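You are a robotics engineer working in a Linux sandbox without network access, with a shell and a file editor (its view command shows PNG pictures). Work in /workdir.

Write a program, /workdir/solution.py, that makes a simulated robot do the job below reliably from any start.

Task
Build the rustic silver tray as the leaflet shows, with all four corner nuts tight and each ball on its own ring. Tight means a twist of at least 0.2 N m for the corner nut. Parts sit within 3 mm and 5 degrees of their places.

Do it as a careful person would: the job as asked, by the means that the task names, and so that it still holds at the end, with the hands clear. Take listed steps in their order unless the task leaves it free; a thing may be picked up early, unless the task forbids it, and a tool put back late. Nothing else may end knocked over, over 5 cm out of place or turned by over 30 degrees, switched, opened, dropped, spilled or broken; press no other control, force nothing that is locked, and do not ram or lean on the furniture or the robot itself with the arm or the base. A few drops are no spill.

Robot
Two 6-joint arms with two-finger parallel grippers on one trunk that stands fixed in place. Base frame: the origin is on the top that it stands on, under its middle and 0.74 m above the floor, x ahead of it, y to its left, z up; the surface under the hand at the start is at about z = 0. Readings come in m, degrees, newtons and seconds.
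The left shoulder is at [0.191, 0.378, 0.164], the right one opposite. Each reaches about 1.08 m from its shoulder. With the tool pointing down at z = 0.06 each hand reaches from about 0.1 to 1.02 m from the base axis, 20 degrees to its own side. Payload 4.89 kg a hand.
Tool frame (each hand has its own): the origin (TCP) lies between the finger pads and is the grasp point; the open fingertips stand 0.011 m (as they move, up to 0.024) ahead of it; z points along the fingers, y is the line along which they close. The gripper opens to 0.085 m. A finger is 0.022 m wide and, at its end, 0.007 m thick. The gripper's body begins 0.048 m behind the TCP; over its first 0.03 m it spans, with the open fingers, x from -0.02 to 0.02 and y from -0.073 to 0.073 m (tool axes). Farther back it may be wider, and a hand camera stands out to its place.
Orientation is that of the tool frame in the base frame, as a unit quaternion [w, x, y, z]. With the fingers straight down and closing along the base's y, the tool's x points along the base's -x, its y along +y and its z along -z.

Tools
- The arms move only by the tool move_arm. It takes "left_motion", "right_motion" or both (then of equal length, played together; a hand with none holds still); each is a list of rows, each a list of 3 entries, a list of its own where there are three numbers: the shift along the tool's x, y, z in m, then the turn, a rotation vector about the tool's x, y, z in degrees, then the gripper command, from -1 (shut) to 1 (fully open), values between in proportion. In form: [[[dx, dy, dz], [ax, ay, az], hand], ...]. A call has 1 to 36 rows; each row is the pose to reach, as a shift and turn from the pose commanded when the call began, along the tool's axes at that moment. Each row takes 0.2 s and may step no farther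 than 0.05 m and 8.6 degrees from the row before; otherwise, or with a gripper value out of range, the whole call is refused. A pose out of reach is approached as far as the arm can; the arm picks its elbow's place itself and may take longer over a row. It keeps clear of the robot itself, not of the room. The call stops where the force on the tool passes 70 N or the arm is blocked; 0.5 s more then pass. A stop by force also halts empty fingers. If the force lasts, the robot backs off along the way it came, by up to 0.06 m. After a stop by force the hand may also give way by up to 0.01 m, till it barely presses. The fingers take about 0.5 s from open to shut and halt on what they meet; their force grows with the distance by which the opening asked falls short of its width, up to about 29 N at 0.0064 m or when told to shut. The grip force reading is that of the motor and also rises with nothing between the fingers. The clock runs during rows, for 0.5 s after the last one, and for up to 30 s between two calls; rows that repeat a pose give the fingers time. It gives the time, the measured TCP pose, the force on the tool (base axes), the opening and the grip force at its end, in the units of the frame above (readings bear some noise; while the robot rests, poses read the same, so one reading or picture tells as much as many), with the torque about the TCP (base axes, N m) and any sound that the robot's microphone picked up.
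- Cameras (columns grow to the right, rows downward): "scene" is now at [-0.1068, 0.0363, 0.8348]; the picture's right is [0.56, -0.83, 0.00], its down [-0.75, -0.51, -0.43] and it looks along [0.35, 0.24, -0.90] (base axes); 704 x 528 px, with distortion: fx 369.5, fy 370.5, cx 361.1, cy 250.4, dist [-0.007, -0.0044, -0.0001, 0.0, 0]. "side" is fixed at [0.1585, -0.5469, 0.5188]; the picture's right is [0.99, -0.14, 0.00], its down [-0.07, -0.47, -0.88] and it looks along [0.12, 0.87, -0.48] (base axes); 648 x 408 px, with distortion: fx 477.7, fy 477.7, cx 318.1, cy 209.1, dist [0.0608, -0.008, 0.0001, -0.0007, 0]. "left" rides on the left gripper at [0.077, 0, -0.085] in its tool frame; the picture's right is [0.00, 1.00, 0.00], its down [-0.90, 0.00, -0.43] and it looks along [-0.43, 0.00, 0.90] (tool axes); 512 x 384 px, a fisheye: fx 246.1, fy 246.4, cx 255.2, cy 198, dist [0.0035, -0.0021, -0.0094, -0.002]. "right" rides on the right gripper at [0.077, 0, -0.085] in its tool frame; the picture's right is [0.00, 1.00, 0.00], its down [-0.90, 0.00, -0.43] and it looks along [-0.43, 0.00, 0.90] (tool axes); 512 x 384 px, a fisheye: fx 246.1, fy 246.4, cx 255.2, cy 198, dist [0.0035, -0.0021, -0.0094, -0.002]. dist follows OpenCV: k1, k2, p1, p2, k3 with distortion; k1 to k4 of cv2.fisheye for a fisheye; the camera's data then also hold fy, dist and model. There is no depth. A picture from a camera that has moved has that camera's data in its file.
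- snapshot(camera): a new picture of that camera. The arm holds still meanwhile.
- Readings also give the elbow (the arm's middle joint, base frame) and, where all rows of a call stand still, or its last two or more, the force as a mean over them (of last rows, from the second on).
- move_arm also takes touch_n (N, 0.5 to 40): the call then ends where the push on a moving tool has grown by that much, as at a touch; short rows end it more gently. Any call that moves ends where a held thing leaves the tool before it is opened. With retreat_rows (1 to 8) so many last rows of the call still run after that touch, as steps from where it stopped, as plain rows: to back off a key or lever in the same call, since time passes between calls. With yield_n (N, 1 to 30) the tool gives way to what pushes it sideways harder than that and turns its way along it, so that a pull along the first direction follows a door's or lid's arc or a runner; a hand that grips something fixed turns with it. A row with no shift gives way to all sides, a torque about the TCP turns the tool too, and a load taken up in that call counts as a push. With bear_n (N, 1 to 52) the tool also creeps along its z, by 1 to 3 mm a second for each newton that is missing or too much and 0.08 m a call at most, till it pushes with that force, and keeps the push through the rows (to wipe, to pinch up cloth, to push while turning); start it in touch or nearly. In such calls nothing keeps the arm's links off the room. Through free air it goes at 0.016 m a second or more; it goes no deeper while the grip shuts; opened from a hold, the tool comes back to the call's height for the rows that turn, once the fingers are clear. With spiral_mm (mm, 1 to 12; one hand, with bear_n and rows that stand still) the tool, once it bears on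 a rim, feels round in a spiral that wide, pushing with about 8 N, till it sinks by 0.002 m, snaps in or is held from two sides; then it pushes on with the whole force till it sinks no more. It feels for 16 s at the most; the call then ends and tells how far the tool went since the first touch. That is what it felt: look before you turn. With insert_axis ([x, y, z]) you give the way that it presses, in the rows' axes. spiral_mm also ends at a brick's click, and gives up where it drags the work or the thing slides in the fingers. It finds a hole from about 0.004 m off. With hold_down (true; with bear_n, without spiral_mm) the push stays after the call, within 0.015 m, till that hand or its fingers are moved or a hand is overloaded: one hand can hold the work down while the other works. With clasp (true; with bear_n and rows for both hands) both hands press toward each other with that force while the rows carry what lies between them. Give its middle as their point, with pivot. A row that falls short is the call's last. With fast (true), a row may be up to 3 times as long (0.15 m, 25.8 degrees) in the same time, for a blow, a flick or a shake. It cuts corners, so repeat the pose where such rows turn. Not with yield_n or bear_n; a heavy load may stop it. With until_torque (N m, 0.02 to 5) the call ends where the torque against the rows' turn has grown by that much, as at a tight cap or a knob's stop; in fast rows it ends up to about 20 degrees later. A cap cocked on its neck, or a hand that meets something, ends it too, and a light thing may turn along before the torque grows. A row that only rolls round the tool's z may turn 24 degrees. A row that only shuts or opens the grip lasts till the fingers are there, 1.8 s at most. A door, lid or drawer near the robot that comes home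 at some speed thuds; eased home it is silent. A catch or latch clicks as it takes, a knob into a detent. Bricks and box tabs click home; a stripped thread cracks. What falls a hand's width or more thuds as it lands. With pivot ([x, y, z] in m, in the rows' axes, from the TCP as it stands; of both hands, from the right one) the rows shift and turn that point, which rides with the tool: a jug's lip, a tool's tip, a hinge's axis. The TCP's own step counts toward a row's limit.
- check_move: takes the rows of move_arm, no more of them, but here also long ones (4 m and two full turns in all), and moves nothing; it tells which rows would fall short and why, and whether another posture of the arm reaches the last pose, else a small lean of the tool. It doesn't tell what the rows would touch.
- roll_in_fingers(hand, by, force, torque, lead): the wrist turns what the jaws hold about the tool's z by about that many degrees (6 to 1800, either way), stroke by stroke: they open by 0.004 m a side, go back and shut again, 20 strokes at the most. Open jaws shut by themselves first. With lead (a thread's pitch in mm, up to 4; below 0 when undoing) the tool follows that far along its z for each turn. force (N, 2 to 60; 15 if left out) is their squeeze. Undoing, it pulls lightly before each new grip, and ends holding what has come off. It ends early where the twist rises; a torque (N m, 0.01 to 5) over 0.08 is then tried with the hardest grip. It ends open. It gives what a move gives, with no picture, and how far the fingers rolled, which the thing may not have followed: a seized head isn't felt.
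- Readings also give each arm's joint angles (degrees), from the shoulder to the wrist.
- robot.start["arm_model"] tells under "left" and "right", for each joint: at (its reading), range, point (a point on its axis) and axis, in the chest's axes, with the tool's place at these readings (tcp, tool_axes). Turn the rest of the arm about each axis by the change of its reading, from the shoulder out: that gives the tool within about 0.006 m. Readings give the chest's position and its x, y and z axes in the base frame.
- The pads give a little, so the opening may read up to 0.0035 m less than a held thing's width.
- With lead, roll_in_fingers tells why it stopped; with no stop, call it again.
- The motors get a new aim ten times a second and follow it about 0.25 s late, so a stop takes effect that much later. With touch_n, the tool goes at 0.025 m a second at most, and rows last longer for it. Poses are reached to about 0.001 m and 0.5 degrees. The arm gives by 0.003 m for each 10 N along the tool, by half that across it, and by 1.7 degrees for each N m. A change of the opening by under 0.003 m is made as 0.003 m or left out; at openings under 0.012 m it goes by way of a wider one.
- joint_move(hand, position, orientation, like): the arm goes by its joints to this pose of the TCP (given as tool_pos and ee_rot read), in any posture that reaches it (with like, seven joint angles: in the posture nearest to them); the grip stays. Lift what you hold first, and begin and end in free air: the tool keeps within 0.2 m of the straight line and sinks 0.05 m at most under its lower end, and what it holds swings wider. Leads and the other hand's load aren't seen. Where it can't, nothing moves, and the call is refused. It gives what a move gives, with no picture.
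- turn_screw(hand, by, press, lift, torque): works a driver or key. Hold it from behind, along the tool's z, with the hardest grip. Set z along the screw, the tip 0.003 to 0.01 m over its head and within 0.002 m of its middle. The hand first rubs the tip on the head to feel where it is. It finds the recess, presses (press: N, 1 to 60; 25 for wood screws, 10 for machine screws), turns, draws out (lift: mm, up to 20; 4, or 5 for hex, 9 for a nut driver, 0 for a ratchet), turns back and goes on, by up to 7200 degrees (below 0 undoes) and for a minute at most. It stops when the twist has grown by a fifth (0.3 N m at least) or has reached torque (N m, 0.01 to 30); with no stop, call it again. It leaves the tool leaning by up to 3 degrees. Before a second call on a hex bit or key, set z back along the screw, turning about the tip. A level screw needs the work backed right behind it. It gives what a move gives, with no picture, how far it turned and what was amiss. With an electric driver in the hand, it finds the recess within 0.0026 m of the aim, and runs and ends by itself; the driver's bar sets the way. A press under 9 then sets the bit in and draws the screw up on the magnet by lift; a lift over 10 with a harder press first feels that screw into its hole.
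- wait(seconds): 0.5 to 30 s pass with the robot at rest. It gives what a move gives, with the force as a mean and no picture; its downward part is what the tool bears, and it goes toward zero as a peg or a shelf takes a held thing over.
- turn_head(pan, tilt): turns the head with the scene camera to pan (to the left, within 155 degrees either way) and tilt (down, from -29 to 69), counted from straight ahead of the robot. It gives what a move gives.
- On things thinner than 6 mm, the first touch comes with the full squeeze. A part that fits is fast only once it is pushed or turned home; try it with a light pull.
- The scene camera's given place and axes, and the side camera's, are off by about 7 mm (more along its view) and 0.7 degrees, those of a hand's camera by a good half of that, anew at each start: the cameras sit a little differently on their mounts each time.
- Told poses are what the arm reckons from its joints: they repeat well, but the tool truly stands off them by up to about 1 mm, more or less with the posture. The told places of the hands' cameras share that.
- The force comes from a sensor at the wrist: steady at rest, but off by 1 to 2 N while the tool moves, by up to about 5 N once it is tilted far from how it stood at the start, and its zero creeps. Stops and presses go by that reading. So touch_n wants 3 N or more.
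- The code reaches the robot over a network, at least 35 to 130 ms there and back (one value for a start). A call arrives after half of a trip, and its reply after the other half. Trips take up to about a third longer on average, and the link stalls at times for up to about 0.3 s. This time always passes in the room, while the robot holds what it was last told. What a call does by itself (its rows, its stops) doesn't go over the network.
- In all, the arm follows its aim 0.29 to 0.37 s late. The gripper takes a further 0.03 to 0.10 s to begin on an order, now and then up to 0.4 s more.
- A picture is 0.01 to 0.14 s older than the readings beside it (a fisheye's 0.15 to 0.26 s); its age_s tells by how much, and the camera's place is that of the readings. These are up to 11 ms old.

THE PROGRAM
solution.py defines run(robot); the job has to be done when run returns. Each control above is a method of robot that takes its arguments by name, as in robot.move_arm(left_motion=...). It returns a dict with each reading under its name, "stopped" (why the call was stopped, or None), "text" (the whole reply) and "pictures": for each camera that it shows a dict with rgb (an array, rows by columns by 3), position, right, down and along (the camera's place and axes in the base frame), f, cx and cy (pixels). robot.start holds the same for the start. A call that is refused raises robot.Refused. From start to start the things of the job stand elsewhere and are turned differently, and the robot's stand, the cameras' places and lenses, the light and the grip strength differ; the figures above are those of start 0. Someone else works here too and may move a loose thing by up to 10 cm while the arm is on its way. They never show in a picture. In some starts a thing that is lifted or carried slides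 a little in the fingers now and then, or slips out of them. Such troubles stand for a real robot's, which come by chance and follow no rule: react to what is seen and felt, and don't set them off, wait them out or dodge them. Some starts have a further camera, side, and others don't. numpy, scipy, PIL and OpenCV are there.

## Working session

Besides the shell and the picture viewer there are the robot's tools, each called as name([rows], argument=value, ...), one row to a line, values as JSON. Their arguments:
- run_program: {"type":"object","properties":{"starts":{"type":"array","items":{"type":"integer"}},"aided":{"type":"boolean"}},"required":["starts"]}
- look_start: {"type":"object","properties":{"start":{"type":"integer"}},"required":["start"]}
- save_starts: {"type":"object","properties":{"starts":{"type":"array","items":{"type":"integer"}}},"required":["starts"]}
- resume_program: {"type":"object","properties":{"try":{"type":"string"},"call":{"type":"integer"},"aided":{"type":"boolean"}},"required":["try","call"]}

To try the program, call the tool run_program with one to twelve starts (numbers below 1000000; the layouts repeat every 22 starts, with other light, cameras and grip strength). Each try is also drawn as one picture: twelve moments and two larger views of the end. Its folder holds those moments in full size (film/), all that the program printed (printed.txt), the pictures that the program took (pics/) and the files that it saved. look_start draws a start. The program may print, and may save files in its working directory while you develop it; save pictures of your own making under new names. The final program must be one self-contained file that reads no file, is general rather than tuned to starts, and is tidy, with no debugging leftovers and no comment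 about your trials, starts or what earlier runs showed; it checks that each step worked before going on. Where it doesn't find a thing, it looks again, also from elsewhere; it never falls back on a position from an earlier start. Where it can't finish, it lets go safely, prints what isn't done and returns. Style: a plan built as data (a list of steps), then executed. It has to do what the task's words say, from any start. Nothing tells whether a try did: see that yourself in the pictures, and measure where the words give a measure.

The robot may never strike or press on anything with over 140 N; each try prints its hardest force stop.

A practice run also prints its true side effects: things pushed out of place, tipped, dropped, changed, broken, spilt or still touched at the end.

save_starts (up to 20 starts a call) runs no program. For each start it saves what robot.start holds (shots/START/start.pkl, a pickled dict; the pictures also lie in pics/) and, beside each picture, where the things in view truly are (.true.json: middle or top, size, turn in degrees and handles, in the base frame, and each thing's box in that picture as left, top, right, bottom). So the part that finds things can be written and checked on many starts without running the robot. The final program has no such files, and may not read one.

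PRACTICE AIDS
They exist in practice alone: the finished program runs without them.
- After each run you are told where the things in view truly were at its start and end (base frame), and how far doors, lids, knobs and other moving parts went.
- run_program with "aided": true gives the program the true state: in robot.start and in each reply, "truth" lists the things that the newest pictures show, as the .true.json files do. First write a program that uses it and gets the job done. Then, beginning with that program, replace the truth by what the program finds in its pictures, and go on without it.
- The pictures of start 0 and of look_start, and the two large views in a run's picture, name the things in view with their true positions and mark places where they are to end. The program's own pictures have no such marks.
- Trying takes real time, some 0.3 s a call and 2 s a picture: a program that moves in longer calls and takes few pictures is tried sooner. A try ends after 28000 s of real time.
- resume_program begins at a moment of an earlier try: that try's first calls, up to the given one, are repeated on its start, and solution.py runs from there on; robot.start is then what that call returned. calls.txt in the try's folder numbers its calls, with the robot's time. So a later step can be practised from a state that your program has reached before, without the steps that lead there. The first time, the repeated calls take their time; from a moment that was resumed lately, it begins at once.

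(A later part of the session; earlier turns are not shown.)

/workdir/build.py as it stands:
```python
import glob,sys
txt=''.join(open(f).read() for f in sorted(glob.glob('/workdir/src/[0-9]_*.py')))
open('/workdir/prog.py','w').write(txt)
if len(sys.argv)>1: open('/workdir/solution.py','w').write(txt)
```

```bash
cd /workdir && cat src/6_skills.py src/7_plan.py
```

```text
# ---------------------------------------------------------------- handling the parts

LINE_UP_HEIGHT = POST_TOP + 0.006
TOLERANCE = {'slat': 0.0007, 'nut': 0.0005, 'ring': 0.0006, 'ball': 0.002}
THREAD_PITCH, STROKE_GAP = 0.00125, 0.034
SNUG_TORQUE, TIGHT_TORQUE, AIMED_TORQUE = 0.14, 0.2, 0.26
NUT_GRIP = next(grips(NUT))[1]


class Builder(Bench):
    """The skills that the plan's steps call on."""

    def __init__(self, robot):
        super().__init__(robot)
        self.vacated = []
        self.route = None
        self.fallen = None

    def post_strain(self, floors):
        """The cost of working on the four posts of a floor at each of these poses."""
        posts = (floors @ np.array([(*post, 0, 1) for post in POSTS]).T)[..., :2, :]
        out = np.array([np.linalg.norm(posts - arm.base[:, None], axis=-2) for arm in self.arms])
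        costs = np.interp(out, [0.229, 0.233, 0.28, 0.5, 0.55, 0.888, 0.892], [10, 1.5, 0, 0, 4, 5, 12]).min(axis=0)
        return (costs + np.interp(out.min(axis=0), [SHOULDER_SWEEP, SHOULDER_SWEEP + 0.01], [100, 0])).sum(axis=-1)

    def floor_path(self):
        """The poses by which the floor slides and turns over bare bench to where its posts are easiest to reach."""
        steps = np.arange(-16, 17)
        slides = np.array([[shift(x, y) for y in 0.01 * steps] for x in 0.01 * steps])
        poses = slides[:, :, None] @ np.array([self.tray.pose @ turn(z=yaw) for yaw in 6.5 * steps])
        gaps = [floor_gap(poses, thing) - 0.02 for thing in self.loose if not self.on_tray(thing)]
        room = np.min([self.margin(FLOOR, poses), *gaps], axis=0)
        toll = np.interp(room, [-0.1, 0.002, 0.003, 0.02], [20, 1, 0.07, 0])
        lengths = 0.03 * np.linalg.norm(np.indices((3, 3, 3)) - 1, axis=0)
        effort = np.full(room.shape, 1e6)
        effort[16, 16, 16] = 0
        for _ in range(80):
            effort = np.minimum(effort, ndimage.grey_erosion(effort, structure=-lengths, mode='nearest') + toll)
        cramp = np.interp(room, [-0.01, 0.009, 0.01, 0.026], [60, 11, 1, 0])
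        cost = effort + self.post_strain(poses) + cramp + 0.8 * (effort > 0)
        cells = [np.array(np.unravel_index(cost.argmin(), cost.shape))]
        effort = np.pad(effort, 1, constant_values=1e6)
        while (cells[-1] != 16).any():
            x, y, yaw = cells[-1]
            around = effort[x:x + 3, y:y + 3, yaw:yaw + 3] + np.where(lengths > 0, lengths, 1e6)
            cells.append(cells[-1] + np.unravel_index(around.argmin(), around.shape) - 1)
        return [poses[tuple(cell)] for cell in reversed(cells)]

    def slide_floor(self, path):
        """Takes the floor by a middle peg along the path, as far as one grip allows."""
        obstacles, gap, options = self.obstacles(), PEG.width + 0.012, []
        for arm, peg, spin in itertools.product(self.arms, BARE_PEGS[1:3], spins(PEG)):
            grip = peg.pose @ spin @ shift(z=finger_reach(gap)) @ DOWN
            way = list(itertools.takewhile(lambda tool: arm.leeway(tool) > 0.002, (floor @ grip for floor in path)))
            if len(way) > 1:
                cost = strain(arm, way[0], gap, obstacles) + self.blindness(way[0]) + apart(way[-1], shift(*arm.base))
                options.append((cost - len(way), arm, grip, len(way)))
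        if not options:
            raise Trouble('no peg of the floor is within reach')
        _, arm, grip, count = min(options, key=lambda option: option[0])
        self.use(arm).opening = gap
        arm.travel(arm.raised(path[0] @ grip, HOVER_HEIGHT))
        if self.track([arm.look()]) and np.linalg.norm(self.tray.pose[:2] - path[0][:2], axis=0).max() < 0.02:
            arm.settle(shift(z=0.012) @ self.tray.pose @ grip, 0.001)
            arm.lower(shift(z=-0.004) @ self.tray.pose @ grip)
            arm.go(shift(z=0.001) @ arm.tool)
            arm.set_opening(0.0)
            if abs(arm.gap - PEG.width) < 0.004:
                grip = inverse(self.tray.pose) @ arm.tool
                way = [floor @ grip for floor in path[1:count]]
                arm.play([pose for ends in zip([arm.tool, *way], way) for pose in line(*ends, 0.008)], touch_n=15)
                self.tray = replace(self.tray, pose=level(arm.tool @ inverse(grip)))
            arm.set_opening(gap)
            arm.go(arm.raised(arm.tool, HOVER_HEIGHT))
        self.find_tray(arm)

    def position_floor(self):
        """Moves the floor to where every post is within reach and clear of the arms' shoulders."""
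        for _ in range(4):
            path = self.floor_path()
            if len(path) == 1:
                break
            self.slide_floor(path)
        if self.post_strain(self.tray.pose) >= 100:
            raise Trouble('the floor still lies too near an arm')

    def blindness(self, tool):
        """The cost of the tray's marks that the camera would not see from above this tool pose."""
        x, y, _ = apply(inverse(tool) @ self.tray.pose, [mark.pose[:3, 3] for mark in self.tray.marks]).T
        return 0.25 * np.sum((x < -0.06) | (x > 0.135) | (abs(y) > 0.2))

    def route_to_tray(self, thing, place):
        at_goal = self.obstacles(thing)

        def drawback(arm, _, tool):
            if thing.kind is not NUT:
                return self.blindness(tool)
            first, last = stroke_range(arm, tool, at_goal) if tilt_of(tool) < 1 else (0, 0)
            if last - first <= 40:
                return np.inf
            return self.blindness(tool) + 200 / (last - first) + 0.005 * abs(first + last)

        goals = landings(thing.kind, self.tray.pose @ place)
        return best_route(self.arms, thing, goals, self.obstacles(thing, low=True), at_goal, drawback)

    def free_spots(self, kind, near):
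        """Poses for a part to be set down, where others lay or on bare bench; first those with room and near a pose."""
        grid = [shift(x, y) @ turn(z=yaw) for y in np.arange(-0.7, 0.701, 0.04) for x in (0.26, 0.32, 0.38)
                for yaw in ((0,) if is_round(kind) else (0, 90))]
        bare = [spot for spot in grid if self.margin(kind, spot) > 0.025]
        vacated = [level(thing.pose, thing.pose[2, 3]) for thing in self.vacated if thing.kind.length >= kind.length]
        obstacles, tray, spots = self.obstacles(low=True), self.solids([]), []
        for spot in vacated + bare:
            points = apply(spot, spine(kind))
            room = min(obstacles.distance(points), tray.distance(points) - 0.03) - kind.width / 2
            if room > 0.015:
                spots.append((apart(spot, near) + 5 * max(0.0, (0.06 if is_round(kind) else 0.02) - room), spot))
        return [spot for _, spot in sorted(spots, key=lambda entry: entry[0])]

    def route_to_bench(self, thing, place):
        """The way for a thing to a spot from which, upright, it can best go on to its place; or None."""
        kind, obstacles, routes = part_of(thing.kind), self.obstacles(thing, low=True), []
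        dead_end = 30 if thing.kind is not kind or self.hemmed_in(thing) else np.inf
        for spot in self.free_spots(kind, thing.pose)[:40]:
            onward = min(cost_of(self.route_to_tray(Thing(kind, spot), place)), dead_end)
            route = onward < np.inf and best_route(self.arms, thing, landings(thing.kind, spot), obstacles, obstacles,
                                                   lambda _, goal, tool: awkwardness(thing.kind, goal, tool), True)
            if route:
                routes.append(replace(route, cost=route.cost + onward + len(routes)))
                if len(routes) > 5:
                    break
        if not routes and kind is NUT and thing.kind in TOPPLED:
            thing.kind = STRAY_NUT
            return self.route_to_bench(thing, place)
        return min(routes, key=cost_of, default=None)

    def choose(self, kind, place):
        """The route for the next part of a kind, and whether it leads straight to the place.

        A part that has fallen on the tray or on other parts goes first, then one that the rising walls would hem in.
        """
        if self.fallen or not self.known(kind):
            self.search(kind, (self.fallen or [self.tray, *self.vacated][-1]).pose)
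            self.fallen = None
        if not self.known(kind):
            raise Trouble(f'no loose {kind.name} is in sight')
        things = sorted(self.known(kind), key=score_of, reverse=True)[:self.wanted(kind)]
        things = [thing for thing in things if self.on_tray(thing) or thing.pose[2, 3] > 0.016] or things
        for hemmed in (True, False):
            group = [thing for thing in things if self.hemmed_in(thing) == hemmed]
            routes = [self.route_to_tray(thing, place) for thing in group if thing.kind is kind]
            if any(routes):
                return min(filter(None, routes), key=lambda route: route.cost - 2 * route.thing.score), True
            route = next(filter(None, (self.route_to_bench(thing, place) for thing in group)), None)
            if route:
                return route, False
        self.make_room(things)
        raise Trouble(f'no arm can take the {kind.name} as it lies')

    def make_room(self, things):
        """Slides the tray away if it crowds a part, or else draws one of these things away from its neighbours."""
        path = self.floor_path() if self.tray.marks[0].kind is PEG else []
        if len(path) > 1 and not all(map(self.on_tray, things)):
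            self.slide_floor(path)
        else:
            self.drag(things)

    def drag(self, things):
        """Presses the fingertips on one of these things and draws it to where it has more room.

        They are all forgotten, so that they are looked for afresh.
        """
        options = []
        for thing in (thing for thing in things if thing.kind.shape != 'ball'):
            kind, obstacles = thing.kind, self.obstacles(thing, low=True)
            moves = [shift(*turn(z=angle)[:2, 0] * way) for angle in range(0, 360, 30) for way in (0.008, 0.016, 0.024)]
            rooms = [min(obstacles.distance(apply(move @ thing.pose, spine(kind))), kind.width / 2 + 0.02)
                     - 0.1 * np.linalg.norm(move[:2, 3]) for move in moves]
            move, end = moves[np.argmax(rooms)], kind.length / 2 - 0.028
            offsets = [0.0] * (kind is not HANDLE) + [end, -end] * (kind.length > 0.1)
            for arm, x, yaw, lean in itertools.product(self.arms, offsets, range(0, 360, 30), (0, 20, -20)):
                tips = thing.pose @ shift(x, 0, kind.height + 0.011 * abs(np.sin(np.radians(lean))))
                tool = tips @ turn(z=yaw) @ turn(y=180 + lean) @ shift(z=-finger_reach(0.0))
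                cost = sum(strain(arm, pose, 0.0, obstacles) for pose in (tool, move @ tool)) + 0.1 * abs(lean)
                options.append((cost + 20 * abs(x) - 500 * max(rooms), arm, tool, move, thing))
        cost, arm, tool, move, thing = min(options, key=lambda option: option[0], default=[np.inf] * 5)
        self.loose = [other for other in self.loose if other not in things]
        self.refuted += things
        if cost < np.inf:
            self.use(arm).opening = 0.0
            arm.travel(shift(z=0.015) @ tool)
            if arm.lower(off_the_bench(shift(z=-0.016) @ tool, 0.0, MAT_TOP), 3):
                arm.bear_down([arm.tool] * 2 + line(arm.tool, move @ arm.tool, 0.004))
            self.look_round(arm, part_of(thing.kind), thing.pose[:2, 3])

    def examine(self, route):
        """Looks at a route's thing from aside and from above. Returns whether it lies as the route expects."""
        arm, expected, tool = self.use(route.arm), route.thing, route.taking()
        arm.opening = min(opening_to_take(expected.kind) + 0.02, FULL_GAP)
        height = max(HOVER_HEIGHT, tool[2, 3] + 0.1)
        above = arm.raised(tool, height)
        asides = [arm.raised(above @ shift(x, y), height) for x in (-0.05, 0.0) for y in (0.06, -0.06)]
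        aside = max(asides, key=lambda pose: min(arm.leeway(pose), 0.005))
        arm.travel(aside)
        views = [arm.look()]
        arm.go(above)
        views.append(arm.look())
        thing = self.verified(expected, views, 0.12)
        if thing is None:
            self.refute(arm, expected)
            return False
        self.loose[self.loose.index(expected)] = thing
        route.thing = thing
        change = untwist(inverse(expected.pose) @ thing.pose)
        return (thing.kind is expected.kind and np.linalg.norm(change[:3]) < 0.006
                and np.linalg.norm(change[3:]) < (5 if thing.kind.length > 0.1 else 15))

    def grasp(self, route):
        """Takes a route's thing and lifts it. Returns whether it lies deep enough in the fingers to be worked with.

        Beside a mat, one finger comes down on the mat, and only the top of a part can be pinched.
        """
        arm, thing, tool = route.arm, route.thing, route.taking()
        arm.opening = opening_to_take(thing.kind)
        arm.settle(shift(z=thing.kind.height + 0.008) @ tool, 0.0007)
        touched = arm.lower(tool)
        if arm.tool[2, 3] < tool[2, 3] + MAT_TOP:
            if touched:
                arm.go(shift(z=0.001) @ arm.tool)
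            arm.set_opening(0.0)
        gripped, short = abs(arm.gap - thing.kind.width) < 0.004, tool[2, 3] - arm.tool[2, 3]
        if gripped and self.on_tray(thing) and thing.kind.shape != 'ball':
            gripped = not arm.is_anchored()
        if not gripped:
            arm.mishaps.append(tool)
            self.free_hand(arm)
            self.refute(arm, thing)
            raise Trouble(f'the fingers missed the {thing.kind.name}')
        self.loose.remove(thing)
        deep = thing.kind.height + short > 0.0075
        if not deep:
            self.vacated = [other for other in self.vacated if not overlap(other, thing)]
        elif not self.on_tray(thing) and thing.pose[2, 3] < 0.013 and tilt_of(thing.pose) < 3:
            self.vacated.append(thing)
        arm.held = Thing(thing.kind, inverse(route.grip) @ shift(z=short))
        arm.go(arm.raised(arm.tool, max(0.085, arm.tool[2, 3] + 0.04) + 0.05 * self.on_tray(thing)))
        self.inspect(arm)
        return deep

    def inspect(self, arm):
        """Checks that the part is still held, and measures how it lies in the fingers. Returns the view past it."""
        kind = arm.held.kind
        if arm.gap < kind.width - 0.004:
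            raise Trouble(f'the {kind.name} slipped out of the fingers')
        view, expected = arm.look(), arm.load()
        thing = expected if kind.upright else measure_held(expected, view)
        arm.held = thing.moved(inverse(view.tool))
        unmatched = kind.shape == 'slat' and not expected.score and 0 < thing.score < 0.33
        if unmatched or apart(thing.pose, expected.pose) > 0.015:
            raise Trouble(f'the {kind.name} lies far off its place in the fingers')
        return view.without([thing])

    def carry(self, arm, goal):
        """Takes the held part to a pose of the tool, no higher than the things on the way require."""
< truncated lines 267-305 >
...ool @ shift(z=-0.04))
        arm.go(arm.raised(arm.tool, HOVER_HEIGHT + 0.02))
        return thing

    def set_down(self, arm, goal):
        """Leaves the held part on the bench, in this pose."""
        kind = arm.held.kind
        tool = off_the_bench(goal @ inverse(arm.held.pose), opening_to_leave(kind), 0.0)
        self.carry(arm, shift(z=0.03) @ tool)
        arm.lower(shift(z=-0.006) @ tool)
        thing = self.let_go(arm)
        if kind.upright:
            self.look_round(arm, kind.upright, goal[:2, 3])
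        else:
            self.loose.append(replace(thing, score=0.9))

    def put_aside(self, arm):
        """Sets the held part down at the handiest free spot."""
        kind, grip, obstacles = arm.held.kind, inverse(arm.held.pose), self.obstacles(low=True)
        goals = [goal for spot in self.free_spots(part_of(kind), arm.tool)[:30] for goal in landings(kind, spot)]
        if not goals:
            raise Trouble(f'there is no room to set the {kind.name} down')
        self.set_down(arm, min(goals, key=lambda goal: strain(arm, goal @ grip, opening_to_leave(kind), obstacles)
                               + awkwardness(kind, goal, goal @ grip) + apart(goal, arm.tool)
                               + 0.002 * abs(wrap(yaw_of(goal @ grip) - yaw_of(arm.tool)))))

    def bring(self, kind, place):
        """Lines a part of the kind up over the place, and notes its route, with the goal in the tray's frame."""
        for _ in range(8):
            route, direct = self.choose(kind, place)
            turned = inverse(self.tray.pose) @ route.goal
            if not self.examine(route):
                continue
            deep = self.grasp(route)
            if direct and deep:
                self.route = replace(route, goal=turned)
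                self.line_up(route.arm, turned)
                return
            if direct:
                self.put_aside(route.arm)
            else:
                self.set_down(route.arm, route.goal)
        raise Trouble(f'the {kind.name} is never where it was last seen')

    def above(self, arm, place):
        """How far the held part is above its place."""
        return arm.load().pose[2, 3] - place[2, 3]

    def press_home(self, arm, place, within):
        """Lowers the held part, feeling for the way if it is held up. Returns whether it came this near its place."""
        for _ in range(3):
            arm.lower(shift(z=-self.above(arm, place) - 0.003) @ arm.tool)
            if self.above(arm, place) < within:
                return True
            arm.feel_round()
        return self.above(arm, place) < within

    def sighted(self, arm, kind, place, least=0.5):
        """Looks at a place from two sides. If a part sits there, notes it as built in. Returns whether it does."""
        views = self.look_twice(arm, (self.tray.pose @ place)[:2, 3], height=0.2)
        if not self.track([view.without([Thing(kind, self.tray.pose @ place)]) for view in views]):
            self.spot_tray(arm)
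        expected = self.tray.pose @ place
        spread = [0.003, 0.003, 0.003, 0, 0, 0] if is_round(kind) else [0.002, 0.002, 0.003, 0, 2, 1]
        thing = refit(Thing(kind, expected), views, spread)
        heights = apply(thing.pose, anchors(kind))[:, 2] - expected[2, 3]
        seen = thing.score > (0.28 if kind is HANDLE else least) and any(view.has_colours(thing) for view in views)
        if not seen or misfit(thing, expected) > (0.0035 if kind is RING else 0.006) or abs(heights).max() > 0.004:
            return False
        self.mount(Thing(kind, shift(*thing.pose[:2, 3], expected[2, 3]) if is_round(kind) else expected))
        return True

    def confirm(self, arm, kind, place):
        """Checks by sight that the part just let go sits at its place, and notes it as built in."""
        view = arm.look()
        if is_round(kind) and self.track([view.without([Thing(kind, self.tray.pose @ place)])]):
            thing = fit(Thing(kind, self.tray.pose @ place), [view], [0.003, 0.003, 0, 0, 0, 0])
            if sure(thing) and view.has_colours(thing) and misfit(thing, self.tray.pose @ place) < 0.003:
                return self.mount(thing)
        if not self.sighted(arm, kind, place, 0.35):
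            raise Trouble(f'the {kind.name} does not sit at its place')

    def arrived(self, kind, place):
        """Whether a part sits at its place although the last attempt to bring it there ended in trouble."""
        return self.route is not None and self.sighted(self.route.arm, kind, place)

    def regain(self, kind):
        """Feels for a nut or a slat that the last attempt has left on its posts. Returns whether it is now held."""
        if self.route is None or kind.shape not in ('nut', 'slat'):
            return False
        arm, goal = self.route.arm, self.route.goal
        elsewhere = [thing for thing in self.known(kind) if apart(thing.pose, self.tray.pose @ goal) > 0.02]
        if kind is not NUT and len(elsewhere) >= self.wanted(kind):
            return False
        grip, height = (NUT_GRIP, goal[2, 3]) if kind is NUT else (self.route.grip, max(goal[2, 3] + 0.006, 0.044))
        perch = level(goal, height) @ grip
        self.use(arm).opening = opening_to_take(kind)
        arm.travel(arm.raised(self.tray.pose @ perch, HOVER_HEIGHT))
        self.track([arm.look()])
        arm.settle(shift(z=0.095 - height) @ self.tray.pose @ perch, 0.0007)
        if not arm.lower(self.tray.pose @ perch):
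            arm.set_opening(0.0)
            if abs(arm.gap - kind.width) < 0.002:
                arm.held = Thing(kind, inverse(grip))
                return True
            arm.set_opening(opening_to_take(kind))
        arm.go(arm.raised(arm.tool, HOVER_HEIGHT))
        return False

    def slip_on(self, arm, place):
        """Works the held slat over its posts' tips and shoulders. Returns whether it got down to its place."""
        arm.lower(shift(z=min(0.0, POST_SHOULDER + 0.003 - arm.load().pose[2, 3])) @ arm.tool)
        for _ in range(3):
            arm.feel_round()
            if arm.gap < LONG_SLAT.width - 0.004:
                raise Trouble(f'the {arm.held.kind.name} slipped out of the fingers')
            if arm.load().pose[2, 3] < POST_SHOULDER - 0.002:
                arm.lower(shift(z=-self.above(arm, place) - 0.003) @ arm.tool, 6)
            if self.above(arm, place) < 0.006:
                break
        return self.above(arm, place) < 0.009

    def nest(self, arm, place):
        """Lowers the held ring round its peg, or the held ball on its ring. Returns whether it rests at its place."""
        kind = arm.held.kind
        ready = shift(z=0.012 - self.above(arm, place)) @ arm.tool
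        arm.go(ready)
        arm.settle(ready, TOLERANCE[kind.shape], apply(arm.held.pose, anchors(kind)))
        if kind is RING:
            overhang = arm.load().pose[2, 3] - apply(arm.tool, hand_points(kind.width))[:, 2].min()
            return self.press_home(arm, place, 0.002 + max(overhang, 0.0))
        return arm.lower(shift(z=-0.022) @ ready) and self.above(arm, place) < 0.007

    def fit_in(self, kind, place):
        """Slips a slat or a handle over two posts, or sets a ring or a ball at its peg."""
        if self.arrived(kind, place):
            return
        if not self.regain(kind):
            self.bring(kind, place)
        arm, place = self.route.arm, self.route.goal
        lower = self.slip_on if kind.shape == 'slat' else self.nest
        if not lower(arm, place):
            arm.go(arm.raised(arm.tool, 0.125))
            self.line_up(arm, place)
            if not lower(arm, place):
                raise Trouble(f'the {kind.name} does not go down to its place')
        self.let_go(arm)
        self.confirm(arm, kind, place)

    def check(self, kind, place):
        """Looks at a ball once more, and puts it back if it has left its ring."""
        arm = max(self.arms, key=lambda arm: arm.tool[0, 3])
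        self.set_mounted([thing for thing in self.mounted if thing.kind is not kind])
        if not self.sighted(arm, kind, place):
            self.fit_in(kind, place)

    def fasten(self, kind, place):
        """Sets a cap nut on a post and screws it tight."""
        if not self.regain(kind):
            self.bring(kind, place)
            if not self.press_home(self.route.arm, self.route.goal, 0.0092) and not self.route.arm.is_anchored():
                raise Trouble('the cap nut does not go onto the post')
        arm, place = self.route.arm, self.route.goal
        try:
            self.screw(arm, place)
        finally:
            self.let_go(arm)
        self.mount(Thing(kind, self.tray.pose @ place))

    def screw(self, arm, place):
        """Turns the held nut down its post, stroke by stroke, till the torque measured at rest shows it tight."""
        seated = self.tray.pose @ place @ NUT_GRIP
        first, last = stroke_range(arm, seated, self.obstacles())
        seated[:2, 3] = arm.load().pose[:2, 3]
        start = seated @ turn(z=first)
        arm.go(shift(z=arm.tool[2, 3] - start[2, 3]) @ start)

        def regrip():
            back = helix(arm.tool, wrap(yaw_of(arm.tool) - yaw_of(start) + 90) - 90, 23)
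            arm.play([arm.tool, *back, start, start, start], [STROKE_GAP] * (len(back) + 3) + [0.0])
            if arm.gap < NUT.width - 0.004:
                raise Trouble('the cap nut came off the post')

        turned = 0
        while not arm.play(helix(arm.tool, last - first, 23), until_torque=SNUG_TORQUE):
            turned += last - first
            if turned > 9 * 360:
                raise Trouble('the cap nut does not take the thread')
            regrip()
        self.tighten(arm, regrip, last - first)

    def tighten(self, arm, regrip, stroke):
        """Turns on in small steps. A weak grip slips before the aimed torque, and adds a brisk stroke instead."""
        torques = []
        for _ in range(4):
            arm.set_opening(STROKE_GAP)
            zero = arm.torque
            regrip()
            for pose in helix(arm.tool, min(50, stroke), 5):
                arm.play([pose])
                torques.append(arm.torque - zero)
                if torques[-1] > AIMED_TORQUE:
                    return
            regrip()
            arm.play(helix(arm.tool, stroke, 23), until_torque=1.5 * AIMED_TORQUE)
            if max(torques) > TIGHT_TORQUE:
                return
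        raise Trouble('the cap nut does not get tight')

    def free_hand(self, arm):
        """Lifts a hand clear and sets down whatever it holds. Returns the part that it has lost, if any."""
        lost = None
        if arm.held and arm.gap < arm.held.kind.width - 0.004:
            lost, arm.held = arm.load(), None
        elif arm.held is None and arm.tool[2, 3] < 0.13:
            arm.set_opening(min(FULL_GAP, max(arm.opening, arm.gap + 0.008)))
        arm.go(arm.raised(arm.tool, max(HOVER_HEIGHT, arm.tool[2, 3])))
        if arm.held:
            self.put_aside(arm)
        return lost

    def recover(self):
        """Frees both hands, and looks for what fell."""
        for arm in self.arms:
            arm.mishaps += [arm.aim] * (arm.aim is not None)
            lost = self.free_hand(arm)
            if lost:
                self.fallen = lost
                self.look_round(arm, part_of(lost.kind), lost.pose[:2, 3])

    def withdraw(self):
        """Takes both hands, empty, away from the bench. What a hand can't carry off, it sets down where it is."""
        for arm in self.arms:
            try:
                self.free_hand(arm)
            finally:
                if arm.held:
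                    arm.lower(arm.raised(arm.tool, 0.02))
                    self.let_go(arm)
        for arm in self.arms:
            arm.park()


def cost_of(route):
    return route.cost if route else np.inf


def stroke_range(arm, tool, obstacles):
    """How far the open fingers can roll backward and forward from this pose on a post."""
    def free(angle):
        rolled = tool @ turn(z=angle)
        return arm.leeway(rolled) > 0.001 and obstacles.distance(apply(rolled, hand_points(STROKE_GAP))) > 0.002

    return [max(itertools.takewhile(free, range(0, 91 * sense, 10 * sense)), key=abs, default=0) for sense in (-1, 1)]


def helix(tool, angle, pace):
    """The poses by which a hand rolls so far, following a nut along its thread."""
    angles = np.linspace(0, angle, int(abs(angle) / pace) + 2)[1:]
    return [tool @ shift(z=THREAD_PITCH * angle / 360) @ turn(z=angle) for angle in angles]


# ---------------------------------------------------------------- the plan

@dataclass
class Step:
    """One step of the job: a skill of the builder, with the kind of part and its place on the floor."""
    title: str
    skill: str
    arguments: tuple = ()


def make_plan():
    plan = [Step('find the parts', 'survey'), Step('lay the floor within reach', 'position_floor')]
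    x, y = POSTS[0]
    for layer, kind in enumerate([LONG_SLAT, SHORT_SLAT, LONG_SLAT, HANDLE], 1):
        for count, side in enumerate((1, -1), 1):
            place = shift(0, side * y) if kind is LONG_SLAT else shift(side * x) @ turn(z=90)
            place = shift(z=layer * FLOOR.height) @ place
            plan.append(Step(f'layer {layer}: {kind.name} {count}', 'fit_in', (kind, place)))
    for count, post in enumerate(POSTS, 1):
        plan.append(Step(f'cap nut {count}', 'fasten', (NUT, shift(*post, 5 * FLOOR.height))))
    for count, peg in enumerate(PEGS, 1):
        plan.append(Step(f'ring {count}', 'fit_in', (RING, shift(*peg, FLOOR.height))))
    balls = []
    for kind, peg in zip([WHITE_BALL, LARGE_BALL, SMALL_BALL, GOLD_BALL], PEGS):
        radius = kind.width / 2
        sunk = radius - np.sqrt(radius ** 2 - RING_BORE ** 2)
        balls.append((kind, shift(*peg, FLOOR.height + RING.height - sunk)))
    plan += [Step(kind.name, 'fit_in', (kind, place)) for kind, place in balls]
    plan += [Step(f'check the {kind.name}', 'check', (kind, place)) for kind, place in balls]
    return plan + [Step('take the hands away', 'withdraw')]


ATTEMPTS = 12


def carry_out(builder, step):
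    """Tries a step, and again after clearing up whatever went wrong. Returns whether it was done."""
    builder.route = None
    for arm in builder.arms:
        arm.mishaps.clear()
    for attempt in range(ATTEMPTS):
        try:
            if attempt:
                builder.recover()
            getattr(builder, step.skill)(*step.arguments)
            print('done:', step.title)
            return True
        except (Trouble, ValueError) as trouble:
            print(f'{step.title}: {trouble}')
    return False


def run(robot):
    builder, plan = Builder(robot), make_plan()
    for index, step in enumerate(plan):
        if not carry_out(builder, step):
            carry_out(builder, plan[-1])
            print('not done:', '; '.join(left.title for left in plan[index:-1] or [step]))
            return
    print('the tray is built')
```

```bash
cd /workdir && cat exp5.py; cat src/5_bench.py
```

```text
import devrun
from devrun import *
def hook(b):
    old=Builder.slip_on;done=set();rng=np.random.default_rng(int(b.arms[0].readings['left_tool_pos'][0]*1e4)%1000)
    def slip_on(s,arm,place):
        key=len(s.mounted)
        if key in done: return old(s,arm,place)
        done.add(key);load=arm.load().pose;roll=rng.choice([-1,1])*rng.uniform(10,19)
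        tool=load@shift(z=.006)@turn(x=roll)@shift(z=-.006)@inverse(arm.held.pose)
        arm.go(tool);arm.lower(shift(z=.064-load[2,3])@tool,3)
        arm.set_opening(arm.held.kind.width+.012);arm.go(arm.raised(arm.tool,.16));arm.set_opening(0.0);log('  SABOTAGE roll %.0f'%roll,hz(arm))
        arm.held=(arm.load().moved(shift(z=-.06))).moved(inverse(arm.tool))
        raise Trouble('slipped (sabotage)')
    Builder.slip_on=slip_on
def run(robot): devrun.go(robot,stop=10,hook=hook,minutes=25)


# ---------------------------------------------------------------- what is on the bench

KIT = {LONG_SLAT: 4, SHORT_SLAT: 2, HANDLE: 2, NUT: 4, RING: 4,
       WHITE_BALL: 1, LARGE_BALL: 1, SMALL_BALL: 1, GOLD_BALL: 1}
BARE_PEGS = tuple(Thing(PEG, shift(*peg, FLOOR.height)) for peg in PEGS)
MAP_CELL, MAP_CORNER = 0.004, np.array([0.0, -1.0])
HOVER_HEIGHT = 0.15
# How far ahead and how high the hands pass along the bench; each further survey takes the next.
OUTLOOKS = [(0.335, 0.3), (0.39, 0.3), (0.31, 0.25)]
MOUNT_SPREAD = [0.003, 0.003, 0.005, 0.4, 0.4, 0.4]


class Bench:
    """Finds the tray and the loose parts, and keeps track of them."""

    def __init__(self, robot):
        readings = dict(robot.start)
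        self.arms = [Arm(robot, hand, readings) for hand in SIDES]
        self.tray = None
        self.mounted = []
        self.loose = []
        self.refuted = []
        self.surveys = 0
        self.free_map = None
        self.back = 0.7
        self.ends = (-1.0, 1.0)

    def use(self, arm):
        for other in self.arms:
            if other is not arm:
                other.park()
        return arm

    def built(self):
        """The parts on the tray, in the base frame."""
        return [thing.moved(self.tray.pose) for thing in self.mounted]

    def mount(self, thing):
        """Notes a part as built in."""
        self.set_mounted(self.mounted + [thing.moved(inverse(self.tray.pose))])
        self.loose = [other for other in self.loose if self.could_be_loose(other)]

    def set_mounted(self, things):
        """With parts on it, the tray is seen by its pegs, and once rings hide these, by the top of its frame."""
        rim = tuple(thing for thing in things if thing.kind.shape in ('slat', 'nut') and thing.pose[2, 3] > 0.03)
        marks = rim if any(thing.kind is RING for thing in things) else BARE_PEGS
        self.mounted, self.tray = things, replace(self.tray, kind=TRAY, marks=marks)

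    def known(self, kind):
        """The loose parts of a kind, upright or not."""
        return [thing for thing in self.loose if part_of(thing.kind) is kind]

    def wanted(self, kind):
        """How many parts of a kind are still to be built in."""
        return KIT[kind] - sum(thing.kind is kind for thing in self.mounted)

    def missing(self, kind):
        return self.wanted(kind) > len(self.known(kind))

    def boards(self):
        """The floor as an obstacle."""
        halves = [FLOOR.length / 2, FLOOR.width / 2, FLOOR.height / 2]
        return self.tray.pose @ shift(z=FLOOR.height / 2), halves, 0.0

    def solids(self, things):
        """These things, with the whole tray as far as it is built."""
        return Obstacles([self.tray, *self.built(), *things], [self.boards()])

    def could_be_loose(self, thing):
        """Whether any of a thing's kind are left, and its spot is not taken by the tray."""
        room = self.solids([]).distance(apply(thing.pose, spine(thing.kind)))
        return self.wanted(part_of(thing.kind)) > 0 and room > (0.008 if part_of(thing.kind) is NUT else 0.002)

    def look_alikes(self, kind):
        """The kind, with the loose ones that might be taken for it."""
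        return [other for other in KIT
                if self.wanted(other) and other.colour == kind.colour and (other.length > 0.1) == (kind.length > 0.1)]

    def on_tray(self, thing):
        return floor_gap(self.tray.pose, thing) < 0.01

    def hemmed_in(self, thing):
        """Whether a thing lies so near the tray that its walls are in the gripper's way."""
        return floor_gap(self.tray.pose, thing) < 0.052

    def obstacles(self, but=None, low=False):
        """All known things but one, the leaflet, and if asked the low things: the mats' signs and the floor's edge."""
        extra = [(shift(self.back + 0.025) @ turn(y=31) @ shift(0.05, 0, 0.15), [0.05, 2, 0.16], 0.0)]
        if low:
            extra.append((shift(self.back + 0.01), [0.01, 2, 0.04], 0.0))
        if low and but and not self.on_tray(but) and but.pose[2, 3] < MAT_TOP / 2:
            extra.append(self.boards())
        return Obstacles([self.tray, *self.built(), *(thing for thing in self.loose if thing is not but)], extra)

    def overview(self, arm, pose):
        self.use(arm).opening = FULL_GAP
        arm.travel(arm.raised(pose, pose[2, 3]), pose[2, 3])
        return arm.look()

    def plausible(self, thing, view):
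        """Whether a sighting can be a loose part, and is no print, no glint in mid-air and no known illusion."""
        x, y, z = thing.pose[:3, 3]
        within = x < self.back + 0.1 and self.ends[0] < y < self.ends[1] and -0.006 < z < 0.1
        refutals = sum(thing.kind is other.kind and overlap(thing, other) for other in self.refuted)
        if not within or refutals > 1 or not self.could_be_loose(thing):
            return False
        if thing.kind.length > 0.1:
            return True
        bearers = self.solids([other for other in self.loose if other.kind.length > 0.1 or other.kind is RING])
        rests = z < 0.018 or bearers.distance(thing.pose[None, :3, 3]) < 0.006
        return rests and (view.stands_out(thing) or (bool(self.mounted) and self.on_tray(thing) and z > 0.005))

    def note(self, things, view):
        """Adds what was seen in a view to the known loose parts, and returns it."""
        seen = distinct(thing for thing in things if self.plausible(thing, view))
        older = [thing for thing in self.loose
                 if not any(thing.kind.colour == new.kind.colour and overlap(thing, new) for new in seen)]
        self.loose = distinct(older + seen)
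        return seen

    def past_tray(self, views, kind):
        """For a small kind, the views less all of the tray that stands higher than it would on the floor."""
        hiding = [self.tray, *self.built()] if kind.length < 0.1 else []
        return [view.without(hiding, FLOOR.height + kind.height) for view in views]

    def verified(self, thing, views, allowance):
        """A thing as it is measured in the views, or None if they don't bear it out."""
        thing = measure(thing, self.past_tray(views, thing.kind))
        shown = sure(thing, allowance) and any(view.has_colours(thing) for view in views)
        return thing if shown and self.could_be_loose(thing) else None

    def survey(self):
        """Looks along the bench from its middle outward, and calibrates both hand cameras on the floor."""
        ahead, height = OUTLOOKS[self.surveys % len(OUTLOOKS)]
        self.surveys += 1
        views, floors = [], []
        for arm in self.arms:
            for aside in (0.1, 0.3, 0.5, 0.7):
                view = self.overview(arm, shift(ahead, aside * arm.side, height) @ DOWN)
                views.append(view)
                floors += detect(view, Thing(FLOOR, shift(*view.tool[:2, 3]), marks=BARE_PEGS), 0.2)
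        if not floors:
            raise Trouble('the floor is not in sight')
        self.tray = distinct(floors)[0]
        for arm in sorted(self.arms, key=lambda arm: -np.linalg.norm(arm.base - self.tray.pose[:2, 3])):
            self.calibrate(arm)
        seen = [thing for view in views for thing in self.note(on_bench(view, KIT, view.tool[:2, 3], 0.23), view)]
        ends = [abs(thing.pose[0, 0]) * LONG_SLAT.length / 2 + thing.pose[0, 3]
                for thing in seen if thing.kind is LONG_SLAT]
        if not ends:
            raise Trouble('no long slat is in sight')
        self.back = np.median(ends) + 0.012
        self.map_bench(views)
        seen = distinct(thing for thing in seen
                        if thing.pose[0, 3] < self.back + 0.01 and self.ends[0] < thing.pose[1, 3] < self.ends[1])
        self.loose = [thing for kind, count in KIT.items() for thing in [t for t in seen if t.kind is kind][:count]]

    def views_of_tray(self, arm):
        """Tool poses from which an arm sees the whole tray, from three sides."""
        out = self.tray.pose[:2, 3] - arm.base
        point = arm.base + unit(out) * np.clip(np.linalg.norm(out), 0.3, 0.76)
        over = shift(*point) @ turn(z=np.degrees(np.arctan2(out[1], out[0])))
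        return [over @ shift(0, y, z) @ turn(z=yaw) @ DOWN
                for y, z, yaw in ((0.06, 0.2, 0), (0, 0.15, 100), (0, 0.15, -100), (-0.06, 0.2, 0))]

    def calibrate(self, arm):
        """Finds how a hand's camera really sits: where the floor is the same in views from all sides."""
        views = []
        for pose in self.views_of_tray(arm):
            self.use(arm).travel(pose, 0.16)
            views.append(arm.look())
        seen = detect(views[0], self.tray, 0.15)
        if not seen:
            raise Trouble('the floor is no longer where it was')
        spread = [0.01, 0.01, 0, 0, 0, 3]
        floor = fit(seen[0], views, spread, (10, 6, 4, 2, 2), MOUNT_SPREAD)
        floor = fit(replace(floor, pose=level(floor.pose)), views, spread, (4, 2, 2), MOUNT_SPREAD)
        if min(match(floor, [view]) for view in views) < 0.7:
            arm.mount[:] = 0
            raise Trouble(f'the {arm.hand} camera\'s views of the floor disagree')
        ways = (floor.pose, floor.pose @ turn(z=180))
        self.tray = replace(floor, pose=max(ways, key=lambda pose: sum(view.grain(pose) for view in views)))

    def track(self, views):
        """Refines the tray's pose in these views. Returns whether they show it about where it was."""
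        if self.tray.marks[0].kind is PEG:
            views = [view.without(self.built() + list(filter(self.on_tray, self.loose))) for view in views]
        tray = refit(self.tray, views, lying_spread(TRAY))
        if not sure(tray) or apart(tray.pose, self.tray.pose) > 0.01:
            return False
        self.tray = replace(tray, pose=level(tray.pose))
        return True

    def spot_tray(self, arm):
        """Looks at the tray from above, from more sides if need be. Returns the view that shows it, or None.

        The pegs' pattern repeats itself, so a tray that has moved has to show itself whole.
        """
        for pose in self.views_of_tray(arm):
            self.use(arm).travel(pose, 0.3 if arm.held else 0.2)
            view = arm.look().without([arm.load()] if arm.held else [])
            if self.track([view]):
                return view
            for tray in detect(view, self.tray, 0.15):
                if np.sum(view.shares(tray) > 0.35) >= max(4, len(tray.marks) - 1):
                    self.tray = replace(tray, pose=level(tray.pose))
                    return view
        return None

    def find_tray(self, arm):
        view = self.spot_tray(arm)
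        if view is None:
            raise Trouble('the tray is not in sight')
        return view

    def look_twice(self, arm, point, yaw=0, height=0.23):
        """Views of a spot from two sides."""
        out = point - arm.base
        point = arm.base + unit(out) * np.clip(np.linalg.norm(out) + 0.03, 0.31, 0.74)
        over = shift(*point, height) @ turn(z=arm.heading(point) + yaw)
        self.use(arm).opening = FULL_GAP
        views = []
        for side in (1, -1):
            arm.travel(arm.raised(over @ shift(0.03 * side, 0.06 * side) @ DOWN, height))
            views.append(arm.look())
        return views

    def look_round(self, arm, kind, point):
        """Looks from four sides for a part round a spot, however it may lie there, and for its neighbours."""
        views = self.look_twice(arm, point) + self.look_twice(arm, point, 90)
        alikes = self.look_alikes(kind)
        others = on_bench(views[0], [other for other in KIT if self.wanted(other) and other not in alikes], point, 0.16)
        near = [thing for thing in self.loose if apart(thing.pose, shift(*point)) < 0.12]
        self.loose = [thing for thing in self.loose if thing not in near]
        found = [self.verified(thing, views, 0.12 * (thing in near))
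                 for thing in near + list(filter(self.could_be_loose, others))]
        for alike in alikes:
            clear = self.past_tray(views, alike)
            if alike is NUT:
                found += detect_nuts(clear, point, 0.16)
            else:
                found += [thing for way in ways_to_lie(alike) for thing in detect_anywhere(clear, way, point, 0.16)]
        self.note(filter(None, found), views[0])

    def refute(self, arm, thing):
        """Forgets a thing that has proved not to lie as it was seen, and looks round for it."""
        self.loose.remove(thing)
        self.refuted.append(thing)
        self.look_round(arm, part_of(thing.kind), thing.pose[:2, 3])

    def search(self, kind, last_seen):
        """Looks over the bench, from where a part was last seen outward, till all of its kind are accounted for."""
        points = [np.array([x, y]) for x in (0.2, 0.42) for y in np.arange(self.ends[0] + 0.12, self.ends[1], 0.21)]
        for point in sorted([self.tray.pose[:2, 3], *points], key=lambda point: apart(shift(*point), last_seen)):
            if not self.missing(kind):
                return
            self.look_round(min(self.arms, key=lambda arm: abs(np.linalg.norm(point - arm.base) - 0.45)), kind, point)
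        self.refuted = []

    def map_bench(self, views):
        """Notes each cell's distance from anything that is neither bare bench nor the floor; below zero, within it."""
        cells = np.moveaxis(np.indices((160, 500)), 0, -1) * MAP_CELL + MAP_CORNER
        ground = np.dstack([cells, np.full(cells.shape[:2], MAT_TOP / 2)])
        on_floor = abs(apply(inverse(self.tray.pose), ground)[..., :2])
        free = (on_floor < [FLOOR.length / 2 + 0.006, FLOOR.width / 2 + 0.006]).all(axis=2)
        for view in views:
            pixels = view.project(ground)
            near = abs(ground[..., 1] - view.tool[1, 3]) < 0.22
            free |= near & view.shows(pixels) & is_colour(sample(view.tones, pixels), 'bench')
        free &= ground[..., 0] < self.back + 0.028
        free = cv2.morphologyEx(free.astype(np.uint8), cv2.MORPH_CLOSE, np.ones((4, 4), np.uint8))
        self.free_map = (ndimage.distance_transform_edt(free) - ndimage.distance_transform_edt(1 - free)) * MAP_CELL
        bare = ground[self.free_map > 0.015][:, 1]
        self.ends = (min(bare.min(), 0.0) - 0.04, max(bare.max(), 0.0) + 0.04)

    def margin(self, kind, poses):
        """How much free bench there is round a part at each of these poses."""
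        grid = [(x * kind.length / 2, y * kind.width / 2, 0, 1)
                for x in np.linspace(-1, 1, 15) for y in np.linspace(-1, 1, 9)]
        x, y = np.moveaxis((poses[..., :2, :] @ np.transpose(grid) - MAP_CORNER[:, None]) / MAP_CELL, -2, 0)
        return ndimage.map_coordinates(self.free_map, [x, y], order=1).min(axis=-1)


def spine(kind):
    """Points through the middle of a part."""
    reach = max(0.0, kind.length / 2 - 0.02)
    return np.linspace([-reach, 0, kind.height / 2], [reach, 0, kind.height / 2], 25)


def floor_gap(floors, thing):
    """How far the middle of a thing stays from a floor at each of these poses, seen from above."""
    points = np.insert(apply(thing.pose, spine(thing.kind)[::3]), 3, 1, axis=1).T
    beyond = abs(inverse(floors) @ points)[..., :2, :] - [[FLOOR.length / 2], [FLOOR.width / 2]]
    return np.linalg.norm(np.maximum(beyond, 0), axis=-2).min(axis=-1)


def anchors(kind):
    """The points of a part that have to meet the tray: a slat's holes, or the middle."""
    return [(*hole, 0) for hole in holes(kind)] if kind.shape == 'slat' else [(0, 0, 0)]


def misfit(thing, place):
    """How far, on the level, a part is from a place, whichever way round it lies."""
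    points = apply(thing.pose, anchors(thing.kind))[:, :2]
    wanted = apply(place, anchors(thing.kind))[:, :2]
    return min(np.linalg.norm(points - order, axis=1).max() for order in (wanted, wanted[::-1]))
```

```bash
cd /workdir && cp -r src src_v8 && python3 build.py && printf 'import sys; sys.path.insert(0,"/workdir")\nfrom exp5 import run\n' > solution.py && cat solution.py && cat lg.sh
```

```text
import sys; sys.path.insert(0,"/workdir")
from exp5 import run
#!/bin/bash
# lg.sh RUN [from-regex]
sed -n "/${2:-.}/,\$p" /workdir/runs/$1*/log.txt | grep -v "track True" | sed 's/stopped in row.*(\(left\|right\) hand)[^[]*//; s/stopped in row [0-9]* //' | cut -c1-${3:-165}
```

run_program(starts=[102,99,93], aided=true)

```text
start 102: the program ran to its end; ended at 1681 s after 575 calls; force stops 0; side effects: none; picture: runs/065_start102/film.png
truly, at the start (base frame, m): plank floor middle [0.309, 0.328, 0.035], turned -90.0 degrees; long slat middle [0.315, 0.524, 0.014], turned 3.0 degrees; long slat middle [0.312, 0.57, 0.014], turned 3.0 degrees; long slat middle [0.309, 0.616, 0.014], turned 3.0 degrees; long slat middle [0.307, 0.662, 0.014], turned 3.0 degrees; short slat middle [0.289, 0.707, 0.014], turned 3.0 degrees; short slat middle [0.286, 0.753, 0.014], turned 3.0 degrees; tray handle middle [0.303, 0.132, 0.03], turned 0.0 degrees; tray handle middle [0.303, 0.082, 0.03], turned 0.0 degrees; ball ring middle [0.173, -0.019, 0.016], turned -47.0 degrees; white plastered ball middle [0.208, -0.093, 0.033], turned -90.0 degrees; ball ring middle [0.25, -0.033, 0.016], turned -89.0 degrees; large silver ball middle [0.281, -0.093, 0.039], turned -90.0 degrees; ball ring middle [0.372, -0.029, 0.016], turned -90.0 degrees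; small silver ball middle [0.354, -0.093, 0.029], turned -90.0 degrees; ball ring middle [0.442, -0.002, 0.016], turned -122.0 degrees
truly, at the end (base frame, m): plank floor middle [0.379, 0.331, 0.035], turned -90.0 degrees; long slat middle [0.454, 0.332, 0.018], turned -90.0 degrees; long slat middle [0.335, 0.34, 0.018], turned 94.0 degrees; long slat middle [0.304, 0.331, 0.018], turned 90.0 degrees; long slat middle [0.453, 0.331, 0.042], turned -90.0 degrees; short slat middle [0.378, 0.456, 0.03], turned -180.0 degrees; short slat middle [0.379, 0.205, 0.03], turned 0.0 degrees; tray handle middle [0.303, 0.132, 0.03], turned 0.0 degrees; tray handle middle [0.303, 0.082, 0.03], turned 0.0 degrees; ball ring middle [0.173, -0.019, 0.016], turned -47.0 degrees; white plastered ball middle [0.208, -0.093, 0.033], turned -90.0 degrees; ball ring middle [0.25, -0.033, 0.016], turned -89.0 degrees; large silver ball middle [0.281, -0.093, 0.039], turned -90.0 degrees; ball ring middle [0.372, -0.029, 0.016], turned -90.0 degrees; small silver ball middle [0.354, -0.093, 0.029], turned -90.0 degrees; ball ring middle [0.442, -0.002, 0.016], turned -122.0 degrees
58 layer 1: long slat 1: the left arm did not get to [0.28 0.61 0.09]: st
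208 layer 1: long slat 2: no arm can take the long slat as it lies
230 layer 1: long slat 2: no arm can take the long slat as it lies
269 layer 1: long slat 2: the fingers missed the toppled long slat
285 layer 1: long slat 2: no arm can take the long slat as it lies
327 layer 1: long slat 2: the fingers missed the toppled long slat
384 layer 1: long slat 2: the long slat does not go down to its place
out of real time
real 1504

start 99: the program ran to its end; ended at 919 s after 356 calls; force stops 0; side effects: none; picture: runs/065_start99/film.png
truly, at the start (base frame, m): plank floor middle [0.294, -0.221, 0.035], turned 102.0 degrees; long slat middle [0.368, -0.02, 0.014], turned 0.0 degrees; long slat middle [0.368, 0.026, 0.014], turned 0.0 degrees; long slat middle [0.368, 0.072, 0.014], turned 0.0 degrees; long slat middle [0.368, 0.118, 0.014], turned 0.0 degrees; short slat middle [0.353, 0.164, 0.014], turned 0.0 degrees; short slat middle [0.353, 0.21, 0.014], turned 0.0 degrees; tray handle middle [0.353, -0.418, 0.03], turned 0.0 degrees; tray handle middle [0.353, -0.468, 0.03], turned 0.0 degrees; ball ring middle [0.276, -0.579, 0.016], turned -90.0 degrees; white plastered ball middle [0.258, -0.643, 0.033], turned -90.0 degrees; ball ring middle [0.336, -0.57, 0.016], turned -118.0 degrees; large silver ball middle [0.331, -0.643, 0.039], turned -90.0 degrees; ball ring middle [0.422, -0.579, 0.016], turned -90.0 degrees; small silver ball middle [0.404, -0.643, 0.029], turned -90.0 degrees; ball ring middle [0.495, -0.579, 0.016], turned -90.0 degrees
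truly, at the end (base frame, m): plank floor middle [0.384, -0.222, 0.035], turned 101.0 degrees; long slat middle [0.31, -0.236, 0.018], turned -79.0 degrees; long slat middle [0.457, -0.207, 0.018], turned -79.0 degrees; long slat middle [0.31, -0.237, 0.042], turned -79.0 degrees; long slat middle [0.457, -0.207, 0.042], turned -79.0 degrees; short slat middle [0.408, -0.344, 0.03], turned -169.0 degrees; short slat middle [0.359, -0.099, 0.03], turned 11.0 degrees; tray handle middle [0.359, -0.099, 0.07], turned 11.0 degrees; tray handle middle [0.409, -0.344, 0.07], turned 12.0 degrees; ball ring middle [0.276, -0.579, 0.016], turned -90.0 degrees; white plastered ball middle [0.258, -0.643, 0.033], turned -90.0 degrees; ball ring middle [0.336, -0.57, 0.016], turned -118.0 degrees; large silver ball middle [0.331, -0.643, 0.039], turned -90.0 degrees; ball ring middle [0.422, -0.579, 0.016], turned -90.0 degrees; small silver ball middle [0.404, -0.643, 0.029], turned -90.0 degrees; ball ring middle [0.495, -0.579, 0.016], turned -90.0 degrees
135 layer 2: short slat 1: the fingers missed the short slat
real 880

start 93: the program ran to its end; ended at 1240 s after 459 calls; force stops 0; side effects: none; picture: runs/065_start93/film.png
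truly, at the start (base frame, m): plank floor middle [0.318, -0.209, 0.035], turned -4.0 degrees; long slat middle [0.368, -0.02, 0.014], turned 0.0 degrees; long slat middle [0.368, 0.026, 0.014], turned 0.0 degrees; long slat middle [0.368, 0.072, 0.014], turned 0.0 degrees; long slat middle [0.368, 0.118, 0.014], turned 0.0 degrees; short slat middle [0.353, 0.164, 0.014], turned 0.0 degrees; short slat middle [0.353, 0.21, 0.014], turned 0.0 degrees; tray handle middle [0.353, -0.418, 0.03], turned 0.0 degrees; tray handle middle [0.353, -0.468, 0.03], turned 0.0 degrees; ball ring middle [0.225, -0.575, 0.016], turned 12.0 degrees; white plastered ball middle [0.258, -0.643, 0.033], turned -90.0 degrees; ball ring middle [0.349, -0.579, 0.016], turned -90.0 degrees; large silver ball middle [0.331, -0.643, 0.039], turned -90.0 degrees; ball ring middle [0.422, -0.579, 0.016], turned -90.0 degrees; small silver ball middle [0.404, -0.643, 0.029], turned -90.0 degrees; ball ring middle [0.495, -0.579, 0.016], turned -90.0 degrees
truly, at the end (base frame, m): plank floor middle [0.368, -0.209, 0.035], turned -36.0 degrees; long slat middle [0.412, -0.148, 0.018], turned 144.0 degrees; long slat middle [0.324, -0.269, 0.042], turned -36.0 degrees; long slat middle [0.412, -0.147, 0.042], turned 144.0 degrees; long slat middle [0.325, -0.27, 0.018], turned 144.0 degrees; short slat middle [0.267, -0.135, 0.03], turned -126.0 degrees; short slat middle [0.469, -0.282, 0.03], turned -126.0 degrees; tray handle middle [0.267, -0.136, 0.07], turned -125.0 degrees; tray handle middle [0.47, -0.281, 0.07], turned -126.0 degrees; ball ring middle [0.225, -0.575, 0.016], turned 12.0 degrees; white plastered ball middle [0.258, -0.643, 0.033], turned -90.0 degrees; ball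 ring middle [0.349, -0.579, 0.016], turned -90.0 degrees; large silver ball middle [0.331, -0.643, 0.039], turned -90.0 degrees; ball ring middle [0.422, -0.579, 0.016], turned -90.0 degrees; small silver ball middle [0.404, -0.643, 0.029], turned -90.0 degrees; ball ring middle [0.495, -0.579, 0.016], turned -90.0 degrees
160 layer 2: short slat 1: the fingers missed the short slat
334 layer 3: long slat 1: the long slat does not go down to its place
real 1128
```

```bash
cd /workdir && ./lg.sh 065_start102 . 170 | grep -n -i "SABOTAGE\|step \|regain\|trouble\|: the\|no arm" | head -70
```

```text
1:[0] == step 0 find the parts clock 0.0 real 0
15:[38] == step 1 lay the floor within reach clock 119.8 real 101
21:[49] == step 2 layer 1: long slat 1 clock 169.8 real 118
25:[58] ## layer 1: long slat 1: the left arm did not get to [0.28 0.61 0.09]: 
37:[88]   SABOTAGE roll -12 held z 134.6
38:[88] ## layer 1: long slat 1: slipped (sabotage)
42:[109]   regain False
65:[161] == step 3 layer 1: long slat 2 clock 485.0 real 423
74:[180]   SABOTAGE roll 12 held z 135.1
75:[180] ## layer 1: long slat 2: slipped (sabotage)
79:[194]   regain False
86:[208] ## layer 1: long slat 2: no arm can take the long slat as it lies
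88:[216]   regain False
94:[230] ## layer 1: long slat 2: no arm can take the long slat as it lies
96:[238]   regain False
107:[269] ## layer 1: long slat 2: the fingers missed the toppled long slat
109:[275]   regain False
114:[285] ## layer 1: long slat 2: no arm can take the long slat as it lies
116:[291]   regain False
129:[327] ## layer 1: long slat 2: the fingers missed the toppled long slat
131:[342]   regain False
161:[384] ## layer 1: long slat 2: the long slat does not go down to its place
165:[402]   regain False
184:[431] == step 4 layer 2: short slat 1 clock 1290.2 real 1072
193:[449]   SABOTAGE roll 13 held z 134.9
194:[449] ## layer 2: short slat 1: slipped (sabotage)
198:[468]   regain True
206:[480] == step 5 layer 2: short slat 2 clock 1402.3 real 1194
216:[498]   SABOTAGE roll 13 held z 134.9
217:[498] ## layer 2: short slat 2: slipped (sabotage)
221:[517]   regain True
227:[527] == step 6 layer 3: long slat 1 clock 1519.5 real 1302
242:[565]   SABOTAGE roll -10 held z 134.8
243:[565] ## layer 3: long slat 1: slipped (sabotage)
```

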